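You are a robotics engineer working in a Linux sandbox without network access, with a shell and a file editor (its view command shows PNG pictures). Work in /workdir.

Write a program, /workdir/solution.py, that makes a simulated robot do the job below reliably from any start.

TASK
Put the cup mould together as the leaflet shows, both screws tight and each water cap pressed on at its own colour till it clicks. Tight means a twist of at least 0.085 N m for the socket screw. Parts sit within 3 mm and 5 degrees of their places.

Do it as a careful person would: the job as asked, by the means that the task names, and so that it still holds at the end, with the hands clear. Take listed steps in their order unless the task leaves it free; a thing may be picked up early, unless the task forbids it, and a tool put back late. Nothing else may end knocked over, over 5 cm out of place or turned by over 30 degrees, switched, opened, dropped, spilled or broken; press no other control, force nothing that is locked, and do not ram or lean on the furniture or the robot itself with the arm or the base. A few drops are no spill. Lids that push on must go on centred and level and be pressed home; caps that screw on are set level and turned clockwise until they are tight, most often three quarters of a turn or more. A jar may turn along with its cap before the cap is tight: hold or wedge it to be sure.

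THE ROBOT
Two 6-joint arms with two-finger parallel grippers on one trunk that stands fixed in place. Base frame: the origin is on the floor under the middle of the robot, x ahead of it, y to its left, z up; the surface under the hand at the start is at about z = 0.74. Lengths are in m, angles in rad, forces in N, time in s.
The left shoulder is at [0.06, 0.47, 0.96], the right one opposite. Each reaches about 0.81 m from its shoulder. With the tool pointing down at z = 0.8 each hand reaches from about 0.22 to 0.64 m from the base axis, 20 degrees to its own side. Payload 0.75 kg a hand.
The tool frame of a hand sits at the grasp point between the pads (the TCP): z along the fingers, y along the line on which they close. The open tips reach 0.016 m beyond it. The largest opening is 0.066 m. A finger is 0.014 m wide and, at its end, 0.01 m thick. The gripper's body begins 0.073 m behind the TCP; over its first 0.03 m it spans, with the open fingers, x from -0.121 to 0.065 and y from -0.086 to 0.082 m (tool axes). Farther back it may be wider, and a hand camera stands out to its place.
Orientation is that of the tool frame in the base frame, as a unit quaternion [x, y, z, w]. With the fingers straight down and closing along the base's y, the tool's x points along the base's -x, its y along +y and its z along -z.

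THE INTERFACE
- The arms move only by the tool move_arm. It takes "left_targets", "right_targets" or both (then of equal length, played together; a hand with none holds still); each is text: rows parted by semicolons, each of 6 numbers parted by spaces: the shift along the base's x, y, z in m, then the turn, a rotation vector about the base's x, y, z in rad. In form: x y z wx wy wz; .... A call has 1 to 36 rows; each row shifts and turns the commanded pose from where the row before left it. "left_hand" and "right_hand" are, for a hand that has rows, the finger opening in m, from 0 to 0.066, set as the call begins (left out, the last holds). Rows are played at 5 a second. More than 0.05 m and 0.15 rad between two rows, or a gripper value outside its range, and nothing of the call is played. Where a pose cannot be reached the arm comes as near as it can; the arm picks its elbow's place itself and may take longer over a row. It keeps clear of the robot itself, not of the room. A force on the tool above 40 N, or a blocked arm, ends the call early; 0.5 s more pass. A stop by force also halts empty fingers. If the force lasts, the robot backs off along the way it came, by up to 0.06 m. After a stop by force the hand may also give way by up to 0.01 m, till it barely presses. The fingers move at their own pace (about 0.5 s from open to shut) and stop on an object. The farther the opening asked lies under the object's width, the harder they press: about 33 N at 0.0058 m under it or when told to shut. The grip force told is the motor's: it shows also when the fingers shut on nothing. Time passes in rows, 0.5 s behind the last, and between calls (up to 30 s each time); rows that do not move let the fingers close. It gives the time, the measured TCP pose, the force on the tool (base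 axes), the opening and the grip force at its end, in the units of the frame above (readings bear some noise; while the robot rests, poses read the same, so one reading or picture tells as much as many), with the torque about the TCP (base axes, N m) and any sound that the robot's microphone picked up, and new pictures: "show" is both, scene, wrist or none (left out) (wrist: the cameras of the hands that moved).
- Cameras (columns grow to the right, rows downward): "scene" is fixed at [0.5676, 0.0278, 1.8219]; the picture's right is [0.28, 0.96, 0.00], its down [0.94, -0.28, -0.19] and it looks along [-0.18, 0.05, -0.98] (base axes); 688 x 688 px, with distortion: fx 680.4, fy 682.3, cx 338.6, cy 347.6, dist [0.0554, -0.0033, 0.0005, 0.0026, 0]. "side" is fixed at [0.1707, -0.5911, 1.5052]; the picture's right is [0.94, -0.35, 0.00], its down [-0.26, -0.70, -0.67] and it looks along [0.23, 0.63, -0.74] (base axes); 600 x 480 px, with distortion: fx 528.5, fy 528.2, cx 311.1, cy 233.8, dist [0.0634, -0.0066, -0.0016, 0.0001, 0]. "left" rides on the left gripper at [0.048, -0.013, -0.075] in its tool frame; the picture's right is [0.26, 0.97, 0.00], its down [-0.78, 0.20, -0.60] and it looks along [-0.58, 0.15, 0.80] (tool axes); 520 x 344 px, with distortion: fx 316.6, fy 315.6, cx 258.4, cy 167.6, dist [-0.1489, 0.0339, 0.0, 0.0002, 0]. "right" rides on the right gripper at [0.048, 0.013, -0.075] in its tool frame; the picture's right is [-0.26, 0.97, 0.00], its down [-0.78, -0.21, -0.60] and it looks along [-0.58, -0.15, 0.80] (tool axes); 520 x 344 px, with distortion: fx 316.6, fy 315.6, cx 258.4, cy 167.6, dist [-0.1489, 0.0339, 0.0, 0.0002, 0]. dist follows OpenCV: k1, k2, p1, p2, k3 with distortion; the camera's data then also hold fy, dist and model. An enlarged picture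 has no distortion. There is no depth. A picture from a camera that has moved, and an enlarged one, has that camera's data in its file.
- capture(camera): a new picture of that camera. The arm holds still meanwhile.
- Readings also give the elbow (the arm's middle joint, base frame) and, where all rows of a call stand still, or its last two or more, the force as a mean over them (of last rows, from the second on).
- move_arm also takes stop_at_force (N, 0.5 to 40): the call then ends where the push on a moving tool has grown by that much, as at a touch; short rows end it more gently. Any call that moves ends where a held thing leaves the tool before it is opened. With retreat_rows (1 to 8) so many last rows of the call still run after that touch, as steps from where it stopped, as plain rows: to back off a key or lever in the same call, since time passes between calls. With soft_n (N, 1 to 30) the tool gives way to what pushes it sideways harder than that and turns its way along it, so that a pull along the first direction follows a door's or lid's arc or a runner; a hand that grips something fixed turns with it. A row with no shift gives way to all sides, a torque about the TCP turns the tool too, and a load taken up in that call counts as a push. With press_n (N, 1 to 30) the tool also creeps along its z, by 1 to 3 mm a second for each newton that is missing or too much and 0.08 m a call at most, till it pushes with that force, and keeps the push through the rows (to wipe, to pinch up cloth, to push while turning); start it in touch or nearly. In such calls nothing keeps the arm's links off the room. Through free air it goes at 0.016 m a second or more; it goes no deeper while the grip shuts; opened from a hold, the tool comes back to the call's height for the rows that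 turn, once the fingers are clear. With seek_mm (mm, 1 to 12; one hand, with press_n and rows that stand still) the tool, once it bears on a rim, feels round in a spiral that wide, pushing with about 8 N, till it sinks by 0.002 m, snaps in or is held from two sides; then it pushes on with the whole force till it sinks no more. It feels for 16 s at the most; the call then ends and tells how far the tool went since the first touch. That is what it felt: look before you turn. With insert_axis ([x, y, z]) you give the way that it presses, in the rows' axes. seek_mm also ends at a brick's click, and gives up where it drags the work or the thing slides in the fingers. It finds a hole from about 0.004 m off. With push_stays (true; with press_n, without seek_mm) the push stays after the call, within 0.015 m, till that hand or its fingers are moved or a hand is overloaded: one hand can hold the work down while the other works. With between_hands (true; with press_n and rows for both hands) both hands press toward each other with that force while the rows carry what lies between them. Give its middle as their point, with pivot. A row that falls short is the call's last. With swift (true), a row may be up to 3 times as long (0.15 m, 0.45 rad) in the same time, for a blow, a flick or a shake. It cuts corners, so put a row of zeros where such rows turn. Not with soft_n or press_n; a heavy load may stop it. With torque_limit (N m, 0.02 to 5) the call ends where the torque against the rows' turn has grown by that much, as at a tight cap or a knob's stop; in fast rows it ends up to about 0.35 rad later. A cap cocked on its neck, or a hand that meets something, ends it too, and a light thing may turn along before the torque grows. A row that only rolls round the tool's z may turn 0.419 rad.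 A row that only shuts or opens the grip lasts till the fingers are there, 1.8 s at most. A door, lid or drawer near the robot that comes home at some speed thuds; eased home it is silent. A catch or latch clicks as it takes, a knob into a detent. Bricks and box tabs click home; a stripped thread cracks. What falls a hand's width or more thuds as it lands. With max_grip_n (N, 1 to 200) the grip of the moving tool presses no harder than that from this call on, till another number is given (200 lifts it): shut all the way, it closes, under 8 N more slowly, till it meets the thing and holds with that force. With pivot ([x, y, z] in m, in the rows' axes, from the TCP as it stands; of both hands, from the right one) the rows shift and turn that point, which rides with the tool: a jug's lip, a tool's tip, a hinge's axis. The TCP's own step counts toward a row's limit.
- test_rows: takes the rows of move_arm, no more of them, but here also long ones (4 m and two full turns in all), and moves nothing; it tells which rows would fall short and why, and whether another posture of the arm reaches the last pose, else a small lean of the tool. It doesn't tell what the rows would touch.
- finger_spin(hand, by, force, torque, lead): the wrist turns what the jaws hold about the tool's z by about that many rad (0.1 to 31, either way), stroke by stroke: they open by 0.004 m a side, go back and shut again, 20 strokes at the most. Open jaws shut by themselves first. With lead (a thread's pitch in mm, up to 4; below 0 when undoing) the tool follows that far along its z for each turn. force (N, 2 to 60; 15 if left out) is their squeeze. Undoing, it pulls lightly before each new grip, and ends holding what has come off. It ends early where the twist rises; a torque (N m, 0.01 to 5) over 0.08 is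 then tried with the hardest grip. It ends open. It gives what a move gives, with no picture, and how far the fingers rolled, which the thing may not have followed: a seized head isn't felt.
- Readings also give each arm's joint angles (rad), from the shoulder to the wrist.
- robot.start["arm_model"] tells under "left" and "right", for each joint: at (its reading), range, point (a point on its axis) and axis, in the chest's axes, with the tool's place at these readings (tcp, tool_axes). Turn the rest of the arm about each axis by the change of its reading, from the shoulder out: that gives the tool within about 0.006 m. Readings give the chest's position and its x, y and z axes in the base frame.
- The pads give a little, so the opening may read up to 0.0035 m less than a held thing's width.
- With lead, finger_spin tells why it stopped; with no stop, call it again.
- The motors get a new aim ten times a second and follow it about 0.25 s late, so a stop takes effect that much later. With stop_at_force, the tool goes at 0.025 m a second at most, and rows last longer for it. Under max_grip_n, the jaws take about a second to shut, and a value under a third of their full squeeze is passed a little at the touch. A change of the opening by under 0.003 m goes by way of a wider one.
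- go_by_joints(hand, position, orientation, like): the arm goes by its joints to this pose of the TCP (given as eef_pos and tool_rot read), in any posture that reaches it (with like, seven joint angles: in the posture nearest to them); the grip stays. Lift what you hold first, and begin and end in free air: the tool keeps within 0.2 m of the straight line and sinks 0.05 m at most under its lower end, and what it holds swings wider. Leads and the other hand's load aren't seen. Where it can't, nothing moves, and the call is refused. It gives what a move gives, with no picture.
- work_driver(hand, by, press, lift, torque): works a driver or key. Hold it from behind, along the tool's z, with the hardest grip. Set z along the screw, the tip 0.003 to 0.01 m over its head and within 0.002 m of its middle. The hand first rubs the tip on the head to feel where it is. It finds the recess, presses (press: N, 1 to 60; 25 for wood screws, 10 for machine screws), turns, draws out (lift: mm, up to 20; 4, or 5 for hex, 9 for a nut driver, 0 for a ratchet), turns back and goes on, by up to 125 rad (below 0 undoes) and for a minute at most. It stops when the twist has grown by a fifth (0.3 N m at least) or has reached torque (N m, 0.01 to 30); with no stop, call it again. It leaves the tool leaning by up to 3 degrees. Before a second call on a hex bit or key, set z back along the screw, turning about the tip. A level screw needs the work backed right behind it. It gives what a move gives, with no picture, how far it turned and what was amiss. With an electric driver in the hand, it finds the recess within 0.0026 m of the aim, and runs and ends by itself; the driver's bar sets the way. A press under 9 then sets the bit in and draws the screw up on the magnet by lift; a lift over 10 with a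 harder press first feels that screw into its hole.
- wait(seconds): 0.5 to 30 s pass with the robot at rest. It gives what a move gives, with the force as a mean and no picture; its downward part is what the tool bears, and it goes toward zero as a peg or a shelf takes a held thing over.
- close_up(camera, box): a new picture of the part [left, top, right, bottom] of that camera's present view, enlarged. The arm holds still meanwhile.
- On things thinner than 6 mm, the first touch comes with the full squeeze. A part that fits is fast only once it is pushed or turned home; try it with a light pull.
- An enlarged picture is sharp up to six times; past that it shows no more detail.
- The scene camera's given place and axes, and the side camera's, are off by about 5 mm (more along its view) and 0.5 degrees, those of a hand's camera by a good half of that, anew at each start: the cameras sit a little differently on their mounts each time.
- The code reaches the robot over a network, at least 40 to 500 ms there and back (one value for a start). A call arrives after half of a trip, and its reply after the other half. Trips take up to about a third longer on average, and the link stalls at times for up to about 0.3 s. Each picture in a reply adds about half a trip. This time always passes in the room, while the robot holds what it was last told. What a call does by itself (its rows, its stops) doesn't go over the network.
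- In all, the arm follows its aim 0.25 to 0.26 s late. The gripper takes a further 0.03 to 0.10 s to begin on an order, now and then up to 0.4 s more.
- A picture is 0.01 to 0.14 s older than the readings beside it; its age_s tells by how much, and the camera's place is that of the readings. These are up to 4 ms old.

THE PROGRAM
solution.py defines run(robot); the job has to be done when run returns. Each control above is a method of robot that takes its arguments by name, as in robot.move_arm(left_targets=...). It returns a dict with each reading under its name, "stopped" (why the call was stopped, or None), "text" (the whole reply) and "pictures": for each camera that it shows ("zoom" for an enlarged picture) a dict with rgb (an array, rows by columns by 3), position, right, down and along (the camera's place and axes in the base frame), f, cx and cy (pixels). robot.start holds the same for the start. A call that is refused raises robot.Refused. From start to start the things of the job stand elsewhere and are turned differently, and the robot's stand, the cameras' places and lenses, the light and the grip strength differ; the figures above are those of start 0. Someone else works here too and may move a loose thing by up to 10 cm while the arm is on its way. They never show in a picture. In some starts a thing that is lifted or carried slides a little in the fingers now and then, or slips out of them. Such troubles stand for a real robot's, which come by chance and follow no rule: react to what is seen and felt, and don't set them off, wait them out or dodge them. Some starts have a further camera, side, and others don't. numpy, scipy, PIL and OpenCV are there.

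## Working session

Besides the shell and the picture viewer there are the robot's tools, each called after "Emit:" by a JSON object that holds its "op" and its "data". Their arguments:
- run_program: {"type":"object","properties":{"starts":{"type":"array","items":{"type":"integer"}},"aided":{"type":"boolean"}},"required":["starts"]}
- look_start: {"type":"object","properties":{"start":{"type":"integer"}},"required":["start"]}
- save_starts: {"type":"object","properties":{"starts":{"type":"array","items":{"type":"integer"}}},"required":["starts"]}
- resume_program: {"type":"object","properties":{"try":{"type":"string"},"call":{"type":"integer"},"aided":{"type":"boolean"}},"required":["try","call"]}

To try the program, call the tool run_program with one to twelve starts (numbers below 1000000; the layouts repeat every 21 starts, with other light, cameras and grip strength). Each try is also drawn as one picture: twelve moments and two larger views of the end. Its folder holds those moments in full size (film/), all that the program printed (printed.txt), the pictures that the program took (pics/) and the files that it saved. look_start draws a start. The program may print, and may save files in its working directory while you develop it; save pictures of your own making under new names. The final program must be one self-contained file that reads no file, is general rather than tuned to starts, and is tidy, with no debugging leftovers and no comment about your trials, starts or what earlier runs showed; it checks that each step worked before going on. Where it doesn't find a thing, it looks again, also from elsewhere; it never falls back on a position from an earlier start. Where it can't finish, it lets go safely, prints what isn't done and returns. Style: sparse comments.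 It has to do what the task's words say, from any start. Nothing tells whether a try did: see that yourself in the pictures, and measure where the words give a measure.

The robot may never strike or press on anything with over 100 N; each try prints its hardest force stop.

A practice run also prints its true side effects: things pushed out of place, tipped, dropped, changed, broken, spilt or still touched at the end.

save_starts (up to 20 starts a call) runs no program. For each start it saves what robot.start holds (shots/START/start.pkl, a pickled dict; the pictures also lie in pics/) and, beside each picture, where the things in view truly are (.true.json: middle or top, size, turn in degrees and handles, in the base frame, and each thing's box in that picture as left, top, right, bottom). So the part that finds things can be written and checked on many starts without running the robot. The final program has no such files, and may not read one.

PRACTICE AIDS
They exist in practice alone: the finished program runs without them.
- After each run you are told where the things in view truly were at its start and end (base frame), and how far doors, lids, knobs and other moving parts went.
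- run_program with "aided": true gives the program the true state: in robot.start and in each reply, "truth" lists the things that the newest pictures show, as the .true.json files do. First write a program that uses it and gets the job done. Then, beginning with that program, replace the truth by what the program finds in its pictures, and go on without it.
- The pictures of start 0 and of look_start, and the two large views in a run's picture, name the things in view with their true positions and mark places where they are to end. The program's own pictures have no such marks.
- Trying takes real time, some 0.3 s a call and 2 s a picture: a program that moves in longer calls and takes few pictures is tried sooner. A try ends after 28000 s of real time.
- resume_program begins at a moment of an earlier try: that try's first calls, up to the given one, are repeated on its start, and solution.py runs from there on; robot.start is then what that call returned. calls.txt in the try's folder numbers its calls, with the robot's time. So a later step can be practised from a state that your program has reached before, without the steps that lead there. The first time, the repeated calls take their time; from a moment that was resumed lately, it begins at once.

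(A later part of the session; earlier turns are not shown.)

```bash
cd /workdir; cat dev/geo.py | head -60; cat dev/top.py dev/sheet.py; ls runs | tail -20; ls my | head -50
```

```text
import pickle,sys
exec(''.join(open(f).read() for f in ('dev/head.py','src/kin.py','src/shapes.py','src/parts.py','src/vision.py','src/find.py','src/world.py','dev/log.py','src/arm.py','src/plan.py')))
np.set_printoptions(precision=4,suppress=True,linewidth=160)
def fitgen(view,solids,T,basis,others=(),reaches=(12,8,5,3,2,2,2)):
    for reach in reaches:
        E=outline(view,solids,T,others,3); uv,n=pixels_and_normals(view,E,T); d,w=nearest_edges(view,uv,n,reach)
        def mv(x): return pose(rot(x[3:])@T[:3,:3],T[:3,3]+x[:3])
        J=np.stack([((pixels_and_normals(view,E,mv(np.eye(6)[b]*1e-5))[0]-uv)*n).sum(1)/1e-5 for b in basis],1)
        x=np.zeros(len(basis))
        for it in range(5):
            ww=w/(1+((d-J@x)/(reach/4))**2); x=np.linalg.lstsq(J*np.sqrt(ww)[:,None],d*np.sqrt(ww),rcond=None)[0]
        X=np.zeros(6); X[list(basis)]=x; T=mv(X)
    return T
def coarse(view,solids,T,R=60,others=()):
    E=outline(view,solids,T,others,4); uv,n=pixels_and_normals(view,E,T)
    gx=cv2.Sobel(view.img,-1,1,0)/8; gy=cv2.Sobel(view.img,-1,0,1)/8
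    S=np.zeros((2*R+1,2*R+1)); maps={}
    for (u,v),m in zip(uv.round().astype(int),n):
        b=int(round(np.arctan2(m[1],m[0])/np.pi*8))%8
        if b not in maps:
            c,s=np.cos(b*np.pi/8),np.sin(b*np.pi/8); r=np.maximum(np.linalg.norm(gx*c+gy*s,axis=2)-np.linalg.norm(gx*s-gy*c,axis=2),0)
            maps[b]=np.pad(cv2.GaussianBlur(r/(r+6),(0,0),1.5),R)
        S+=maps[b][v:v+2*R+1,u:u+2*R+1]
    j,i=np.unravel_index(S.argmax(),S.shape)
    return np.array([i-R,j-R])
def shift_plane(view,T,duv):
    p=T[:3,3]; J=np.stack([(view.project(p+e*1e-4)-view.project(p))/1e-4 for e in np.eye(3)[:2]],1)
    return pose(T[:3,:3],p+np.r_[np.linalg.solve(J,duv),0])
def draw(view,items,scale=1,crop=None,others=()):
    im=cv2.resize(view.rgb,None,fx=scale,fy=scale,interpolation=cv2.INTER_CUBIC)
    for k,(solids,T) in enumerate(items):
        E=outline(view,solids,T,[b for j,b in enumerate(items) if j!=k]+list(others),4/scale); uv=pixels_and_normals(view,E,T)[0]
        for u,v in (uv+.5)*scale-.5: cv2.circle(im,(int(u*16),int(v*16)),12,(0,255,0),-1,cv2.LINE_AA,4)
    if crop is not None:
        (u,v),h=crop; u,v=int(u*scale),int(v*scale); im=np.pad(im,((h,h),(h,h),(0,0)))[v:v+2*h,u:u+2*h]
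    return im
NAME={'copper core':'core','brass stripper ring':'ring','guide pillar':'pillar','steel cavity insert':'insert','socket screw':'screw','sprue bush':'bush','wide locating ring':'collar','blue water cap':'blue cap','blue stripper plate':'stripper','thick cavity plate':'cavity','black runner plate':'runner'}
def dimfit(build,p0,obs,prior=1.0,reaches=(10,8,6,5,4,3,3,2,2),verbose=True):
    """obs: list of [view,T,sigma6,others]"""
    names=list(p0); x=np.array([p0[k] for k in names],float); x0=x.copy(); T0=[o[1].copy() for o in obs]
    acc=[np.zeros(6) for o in obs]
    for reach in reaches:
        rows=[];res=[];ws=[]
        for k,o in enumerate(obs):
            view,T,sig=o[:3]; others=o[3] if len(o)>3 else []
            own=apply(inv(T),view.T[:3,3]); S=build(**dict(zip(names,x)))
            steps=[3*np.linalg.norm(own-(s.lo+s.hi)/2)/view.f[0] for s in S]
            def allc(x): return np.vstack([c for s,st in zip(build(**dict(zip(names,x))),steps) for c in s.curves(own,st)])
            E=allc(x); X=apply(T,E[:,:3]); seen=view.within(view.project(X))&~hidden(X,view.T[:3,3],[(S,T),*others])
            E=E[seen]; uv,n=pixels_and_normals(view,E,T); d,w=nearest_edges(view,uv,n,reach)
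            J=np.zeros((len(E),len(x)+6*len(obs)))
            for i in range(len(x)):
                for eps in (1e-4,-1e-4):
                    xx=x.copy(); xx[i]+=eps; E2=allc(xx)
                    if len(E2)==len(seen): break
                J[:,i]=((pixels_and_normals(view,E2[seen],T)[0]-uv)*n).sum(1)/eps
            for b in range(6):
                e=np.eye(6)[b]*1e-6
                J[:,len(x)+6*k+b]=((pixels_and_normals(view,E,pose(rot(e[3:])@T[:3,:3],T[:3,3]+e[:3]))[0]-uv)*n).sum(1)/1e-6
            rows.append(J);res.append(d);ws.append(w)
exec(open('dev/p1.py').read().split("if __name__")[0])
def topview(w,centre,half=.17,S=1500,extra=()):
    n=int(2*half*S); im=np.full((n,n,3),255,np.uint8)
    px=lambda P:(np.c_[half-(P[:,1]-centre[1]),half-(P[:,0]-centre[0])]*S).astype(np.int32)
    items=[(apply(t.T,s.skin),t) for t in w.things for s in t.solids]
    for P,t in sorted(items,key=lambda a:a[0][:,2].max()):
        h=(P[:,2].max()-TABLE)/.12; col=(int(230-150*min(h,1)),)*3 if not t.loose else (60,160,int(255*min(1,h*3)))
        cv2.fillConvexPoly(im,cv2.convexHull(px(P)),col); cv2.polylines(im,[cv2.convexHull(px(P))],True,(0,0,0))
    for t in w.things:
        if t.loose and not t.placed: cv2.putText(im,t.kind[:4],tuple(px(t.T[None,:3,3])[0]+(8,0)),0,.4,(200,0,0))
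    for s in SHOULDER.values():
        for r,c in ((.595,(0,150,0)),(.735,(0,0,255))):
            a=np.linspace(-2,2,200); cv2.polylines(im,[px(np.c_[s[0]+r*np.cos(a),s[1]+r*np.sin(a)])],False,c)
    for P in extra:
        for (u,v),z in zip(px(P),P[:,2]): cv2.circle(im,(int(u),int(v)),1,(255,int(np.clip((z-TABLE)*1500,0,255)),0),-1)
    cv2.rectangle(im,(0,0),(n-1,n-1),(0,0,0)); return im
if __name__=='__main__' and sys.argv[0].endswith('top.py'):
    ims=[]
    for i,xy in ((0,(-19,118)),(3,(201,182)),(11,(188,170)),(9,(182,195)),(15,(-339,211)),(5,(-338,193)),(16,(-80,90)),(8,(0,81)),(7,(100,150))):
        w=mkworld(i); im=topview(w,apply(w.one('base').T,np.r_[xy,0]*MM)); cv2.putText(im,str(i),(5,20),0,.7,(0,0,0),2); ims.append(im)
    cv2.imwrite('my/z.png',np.vstack([np.hstack(ims[i:i+3]) for i in (0,3,6)]))
import sys,cv2,numpy as np,glob
# sheet.py run cols scale pic...
run,cols,scale=sys.argv[1],int(sys.argv[2]),float(sys.argv[3])
ims=[]
for n in sys.argv[4:]:
    f=glob.glob(f'runs/{run}/pics/{int(n):03d}_*.png')[0]; im=cv2.imread(f); im=cv2.resize(im,(int(520*scale),int(344*scale)),interpolation=cv2.INTER_CUBIC); cv2.putText(im,n,(4,16),0,.6,(0,255,255),2); ims.append(im)
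while len(ims)%cols: ims.append(ims[0]*0)
cv2.imwrite('my/z.png',np.vstack([np.hstack(ims[i:i+cols]) for i in range(0,len(ims),cols)]))
002_start4
003_start12
004_start9
005_start9
006_start9
007_start9
008_start21
008_start23
008_start26
008_start29
008_start31
008_start33
009_start0
010_start3
011_start2
011_start6
012_start2
fix.png
hand.pkl
leaf.pkl
leaf.png
obs.pkl
p1a.txt
pnp9.pkl
pnp9b.pkl
r.png
sc0.png
sc12.png
sc18.png
sc6.png
w21.pkl
w23.pkl
w26.pkl
w29.pkl
w31.pkl
w33.pkl
z.png
```

View /workdir/start0/pics/000_side.png

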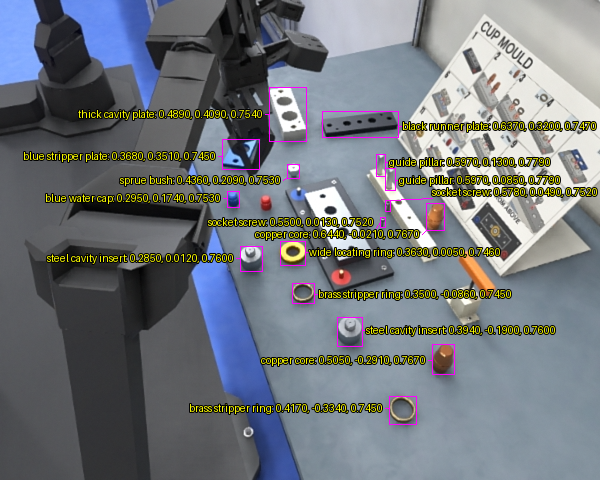

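```bash
cd /workdir; head -c 1500 runs/011_start2/calls.txt; echo; grep -ih "click\|thud\|sound\|crack" runs/*/calls.txt runs/*/printed.txt | head; tail -50 runs/011_start6/printed.txt | cut -c1-220; python3 - <<'E'
import pickle
s=pickle.load(open('shots/0/start.pkl','rb')); print(s.keys()); print(s['text'])
E
```

```text
1 7.9 s move_arm
2 8.9 s move_arm
3 16.0 s move_arm
4 16.1 s capture
5 17.5 s close_up
6 20.6 s close_up
7 20.9 s close_up
8 21.2 s close_up
9 21.5 s close_up
10 21.8 s close_up
11 22.0 s close_up
12 48.5 s move_arm
13 48.7 s capture
14 51.8 s move_arm
15 51.9 s capture
16 55.1 s move_arm
17 55.2 s capture
18 59.9 s move_arm
19 60.1 s capture
20 63.8 s move_arm
21 63.9 s capture
22 79.1 s move_arm
23 80.3 s move_arm
24 87.2 s move_arm
25 87.4 s capture
26 90.3 s move_arm
27 90.4 s capture
28 94.0 s move_arm
29 94.1 s capture
30 99.1 s move_arm
31 99.2 s capture
32 102.4 s move_arm
33 102.5 s capture
34 137.8 s move_arm
35 137.9 s capture
36 139.5 s move_arm
37 140.9 s move_arm
38 141.9 s move_arm
39 143.0 s move_arm
40 144.1 s move_arm
41 145.3 s move_arm
42 146.8 s move_arm
43 146.9 s capture
44 152.1 s move_arm
45 152.3 s capture
46 153.5 s move_arm
47 153.6 s capture
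48 155.1 s move_arm
49 156.2 s move_arm
50 156.3 s capture
51 157.6 s move_arm
52 157.7 s capture
53 159.1 s move_arm
54 160.1 s move_arm
55 160.3 s capture
56 161.6 s move_arm
57 162.8 s move_arm
58 164.6 s move_arm
59 164.7 s capture
60 166.1 s move_arm
61 167.1 s move_arm
62 168.2 s move_arm
63 169.2 s move_arm
64 170.9 s move_arm
65 171.0 s capture
66 172.4 s move_arm
67 173.4 s move_arm
68 174.5 s move_arm
69 175.5 s move_arm
70 177.0 s move_arm
71 177.1 s capture
72 178.6 s move_arm
73 179.7 s move_arm
74 180.7 s move_arm
75 181.8 s move_arm
76 183.4 s move_arm
77 185.3 s move_arm
78 186.5 s move_arm
79 
[288 481s 433r]    down [ 0.44  1.13 -0.83  0.36 -0.17 -0.  ] [5.0, -4.4, 8.1] 
[291 484s 436r]    locate 635 0.74 [-0.4 -0.3  0.2 -4.1 -3.2 -1. ] 2.7
[291 484s 436r]    placed 0.92 [ 0.6 -0.2 -0.4  0.9  0.5 -0.5]
[291 484s 436r] checkpoint
[291 484s 437r] cavity left 8.0 Stance(cost=np.float64(1.017955391947562), yaw=np.float64(-1.5004009624549273), opening=0.066) Stance(cost=np.float64(0.36661207668230605), yaw=np.float64(-1.5714697405220959), opening=0.0
[293 490s 440r]    locate 882 0.86 [ 0.4 -0.2 -0.  -1.5 -3.7 -0.9] 3.9
[293 490s 440r]    seen cavity 0.82 [-0.4  0.2 -0. ]
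[299 498s 443r]    at grasp 4 [ -1.3  -0.2  -1.6   4.3 -15.7   0.9]
[300 499s 444r]    gripped 0.0518 21.0 [ -1.1   0.1  -1.1   1.9 -14.1   0.6]
[301 501s 445r]    lifted 0.0519 [0.4, -0.4, -10.6]
[302 501s 446r]    in hand 0.94 [-0.01 -0.25  0.14] [-0.83 -0.02 -0.09]
[304 505s 449r]    in hand 0.98 [-0.03 -0.25  0.12] [-0.83 -0.03 -0.08]
[304 505s 449r]    locate 157 0.84 [-0.3 -0.  -0.4  0.1 -2.   0.2] 2.9
[306 507s 451r]    in hand 0.98 [-0.03 -0.25  0.12] [-0.85 -0.02 -0.08]
[306 507s 451r]    locate 163 0.81 [-0.2 -0.4  0.2 -0.5 -1.1 -0.2] 1.8
[306 507s 451r]    hover [-0.71 -0.52 43.5  -0.08  0.2   0.59]
[309 510s 453r]    in hand 0.98 [-0.03 -0.25  0.12] [-0.84 -0.02 -0.08]
[309 510s 453r]    locate 156 0.84 [-0.5 -0.4 -0.3 -0.3  0.1  0.6] 1.5
[309 510s 453r]    hover [ 0.75  0.59 43.69  0.34 -0.09 -0.04]
[311 511s 454r]    in hand 0.98 [-0.03 -0.24  0.12] [-0.82 -0.03 -0.09]
[311 511s 455r]    locate 157 0.82 [ 0.2 -0.2  0.2 -0.2 -1.3  0.4] 1.6
[311 511s 455r]    hover [ 0.28  0.3  44.73  0.11  0.17  0.05]
[311 511s 455r]    ready [ 0.28  0.3  44.73  0.11  0.17  0.05]
[312 513s 456r]    pushed [ 3.07  0.58 37.83  0.39 -0.37 -0.  ] [0.9, -1.4, -1.2] 
[313 513s 457r]    in hand 0.98 [-0.02 -0.24  0.12] [-0.83 -0.03 -0.08]
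[313 513s 457r]    locate 148 0.83 [-0.4  0.5 -0.3  1.6  0.3 -0.3] 1.8
[313 513s 457r]    stuck at [ 2.6   0.22 37.53  0.35 -0.31 -0.  ]
[317 518s 460r]    ready [ 0.65  0.58 43.73  0.19  0.39 -0.03]
[318 520s 461r]    pushed [-1.14 -0.51 34.57 -0.26  0.26 -0.11] [1.3, -0.9, -2.3] 
[319 522s 463r]    down [-1.36 -0.86 20.11 -0.38  0.3  -0.  ] [-1.0, 1.1, -1.5] 
[320 524s 465r]    down [-0.56 -0.94  7.48 -0.41  0.08  0.05] [1.7, -1.1, -2.0] 
[321 525s 468r]    down [-0.71 -0.67 -0.62 -0.23  0.01  0.01] [3.8, -2.7, 8.7] 
[324 529s 472r]    locate 374 0.79 [ 0.2 -0.4  0.4 -0.1 -1.  -1.2] 2.9
[324 529s 472r]    placed 0.98 [-0.8  0.3  0.3  5.  -3.1  2.7]
[324 529s 472r] checkpoint
[324 529s 488r] insert left 0.0 Stance(cost=np.float64(0.0), yaw=np.float64(-0.7445210975347976), opening=0.032) Stance(cost=np.float64(3.1250683916356357), yaw=np.float64(-0.72138197089269), opening=0.032) [0.3772 0.177
[326 549s 497r]    locate 570 0.83 [ 0.3  0.4  0.2 -0.7  5.  -0.7] 3.7
[326 549s 497r]    seen insert 0.7 [-0.  -0.3 -0. ]
[330 554s 500r]    at grasp 2 [-0.3  0.5  0.  -1.5 -1.6  1.1]
[331 556s 500r]    gripped 0.0 16.0 [ 0.3 -0.1  0.5 -2.9 -3.1  1.1]
Traceback (most recent call last):
  File "solution.py", line 1430, in run
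    job.step(*step)
    ~~~~~~~~^^^^^^^
  File "solution.py", line 1409, in step
    self.take(thing, plan)
    ~~~~~~~~~^^^^^^^^^^^^^
  File "solution.py", line 1305, in take
    raise Trouble(f"the fingers missed the {kind}")
<run_path>.Trouble: the fingers missed the insert
dict_keys(['stopped', 'text', 't', 'left_eef_pos', 'left_tool_rot', 'left_contact_force', 'left_wrist_torque', 'left_gripper_width', 'left_gripper_force', 'left_joint angles', 'left_elbow', 'right_eef_pos', 'right_tool_rot', 'right_contact_force', 'right_wrist_torque', 'right_gripper_width', 'right_gripper_force', 'right_joint angles', 'right_elbow', 'chest position', 'chest axes', 'pictures', 'arm_model'])
t: 0.0
left_eef_pos: [0.3533, 0.2232, 0.9832]
left_tool_rot: [0.001, 1.0, 0.005, -0.005]
left_contact_force: [-0.3, 0.5, -0.5]
left_wrist_torque: [0.0, -0.02, -0.02]
left_gripper_width: 0.0663
left_gripper_force: 0.1
left_joint angles: [0.7, 0.117, 0.0, 1.682, 0.0, 1.36, 0.696]
left_elbow: [0.1347, 0.4084, 1.2503]
right_eef_pos: [0.2822, -0.0568, 1.0584]
right_tool_rot: [-0.003, 1.0, -0.007, -0.004]
right_contact_force: [-0.2, -0.5, -0.5]
right_wrist_torque: [-0.03, 0.03, -0.02]
right_gripper_width: 0.066
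right_gripper_force: 0.1
right_joint angles: [1.077, 0.419, 0.0, 0.99, 0.002, 1.749, 1.072]
right_elbow: [0.1438, -0.3146, 1.21]
chest position: [0.0002, 0.0001, 0.96]
chest axes: [[1.0, 0.0, 0.0], [0.0, 1.0, 0.0], [0.0, 0.0, 1.0]]
```

```bash
cd /workdir; sed -n 60,95p dev/geo.py; cat dev/h11.py; cat my/p1a.txt
```

```text
            rows.append(J);res.append(d);ws.append(w)
        J=np.vstack(rows);d=np.concatenate(res);w=np.concatenate(ws)
        sig=np.r_[np.ones(len(x))*prior,np.concatenate([o[2] for o in obs])]; off=np.r_[x-x0,np.concatenate(acc)]
        u=np.zeros(J.shape[1])
        for it in range(6):
            ww=w/(1+((d-J@u)/(reach/4))**2)
            H=(J*ww[:,None]).T@J+np.diag(1/sig**2); u=np.linalg.solve(H,J.T@(ww*d)-off/sig**2)
        x=x+u[:len(x)]
        for k,o in enumerate(obs):
            e=u[len(x)+6*k:][:6]; acc[k]+=e; o[1]=pose(rot(e[3:])@o[1][:3,:3],o[1][:3,3]+e[:3])
    sd=np.sqrt(np.diag(np.linalg.inv(H)))
    if verbose: print(' '.join(f'{k}={v:.2f}({s:.2f})' for k,v,s in zip(names,x,sd)),'rms',np.sqrt((ww*(d-J@u)**2).sum()/ww.sum()).round(2))
    return dict(zip(names,x))
SIG=np.array([.02,.02,.006,.01,.01,.05])
def toolT(r,side): return pose(Rotation.from_quat(r[side+'_tool_rot']).as_matrix(),r[side+'_eef_pos'])
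import json,glob
def truth(i):
    seen={}
    for f in glob.glob(f'shots/{i%21}/pics/*.true.json'):
        for x in json.load(open(f))['things']: seen[(x['name'],tuple(x['centre']))]=x
    return [(NAME[x['name']],pose(rz(np.radians(x['yaw'])),[*x['centre'][:2],x['foot_top_z'][0]])) for x in seen.values()]
class FakeWorld(World):
    def __init__(s,d): World.__init__(s,None); s.d=d
    def mk(s,p,camera,white=None):
        v=View(p); v.T=s.corrections.get(camera,np.eye(4))@v.T; v.white=table_colour(v) if white is None else white; return v
    def picture(s,camera,box=None,white=None): return s.mk(s.d[camera],camera)
    def mould_view(s,camera,whole,base): return s.mk(s.d['mould'],camera,whole.white)
    def tiles(s,camera,whole): return [s.mk(t,camera,whole.white) for t in s.d['tiles']]
def true_base(i):
    pl=max((T for k,T in truth(i) if k=='pillar'),key=lambda T:T[1,3]); return pose(rz(-np.pi/2),[pl[0,3]-.137,pl[1,3]-.1,.74])
def compare(w,i):
    D=true_base(i)@inv(w.one('base').T); txt=[]
    for k,T in truth(i):
        c=[np.linalg.norm((D@t.T-T)[:3,3])*1e3 for t in w.things if t.kind==k]
        if not c or min(c)>1.2: txt.append(f'{k}:{min(c+[999]):.1f}')
    return txt
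exec(open('dev/geo.py').read())
import time
ims=[]
oacc=World.accept
def acc(self,views,guesses,least,others=()):
    n=len(self.things); oacc(self,views,guesses,least,others)
    if VERB: print('  ',[(t.kind,round(self.score(clearest(views,t.middle),t,self.bodies(t)),2),apply(inv(self.one('base').T),t.T[:3,3]).round(3).tolist()) for t in self.things[n:]])
World.accept=acc; VERB=len(sys.argv)>1
for i in ([int(a) for a in sys.argv[1:]] or (21,23,26,29,31,33)):
    t0=time.time(); d=pickle.load(open(f'runs/008_start{i}/d.pkl','rb')); w=FakeWorld(d)
    whole,tiles=w.find_fixtures('scene'); t1=time.time(); w.find_parts(whole,tiles)
    print(i,w.missing(),compare(w,i),w.red_side,round(t1-t0),round(time.time()-t1))
    pickle.dump([(t.kind,t.T) for t in w.things],open(f'my/w{i}.pkl','wb'))
    D=inv(true_base(i))
    for k,T in truth(i):
        if min(np.linalg.norm((inv(w.one('base').T)@t.T-D@T)[:3,3]) for t in w.things if t.kind==k)>.003:
            U=w.one('base').T@D@T; t=clearest(tiles,U[:3,3]); print('  miss',k,(D@T)[:3,3],w.try_fit(tiles,k,U)[0],match(t,SHAPES[k],U,[]),w.has_room(k,U),cell_search(t,SHAPES[k],U,.02)[0]); ims.append(draw(t,w.bodies(),2,(t.project(U[:3,3]),150)))
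    for t in w.things:
        if t.loose and t.kind!='red cap' and min([np.linalg.norm((inv(w.one('base').T)@t.T-D@T)[:3,3]) for k,T in truth(i) if t.kind==k]+[9])>.003:
            v=clearest(tiles,t.middle); print('  false',t.kind,apply(inv(w.one('base').T),t.T[:3,3]),match(v,t.solids,t.T,w.bodies(t))); ims.append(draw(v,w.bodies(),2,(v.project(t.middle),150)))
if ims:
    ims+=[ims[0]*0]*(-len(ims)%4); cv2.imwrite('my/z.png',np.vstack([np.hstack(ims[i:i+4]) for i in range(0,len(ims),4)])[...,::-1])
0 [0.46 0.03] core:r46/3/6 insert:r15/0/9 screw:RELAYinf[-19. 118.] 7
1 [ 0.46 -0.02] insert:l15/0/9 7
2 [ 0.41 -0.07]  8
4 [ 0.46 -0.02] core:l46/14/6 6
5 [0.51 0.18] insert:l41/0/10 insert:RELAY0[424.  58.] runner:RELAYinf[-338.  193.] 7
6 [0.46 0.08]  7
7 [ 0.41 -0.02] insert:r15/1/9 red cap:l50/2/10 8
8 [0.51 0.03] ring:RELAYinf[-17.  81.] insert:l29/0/9 insert:r36/1/9 screw:RELAYinf[33. 71.] 6
9 [0.46 0.03] core:RELAYinf[182. 195.] insert:r15/0/9 screw:r36/15/7 7
10 [ 0.46 -0.12] core:r41/4/6 stripper:l50/4/6 6
```

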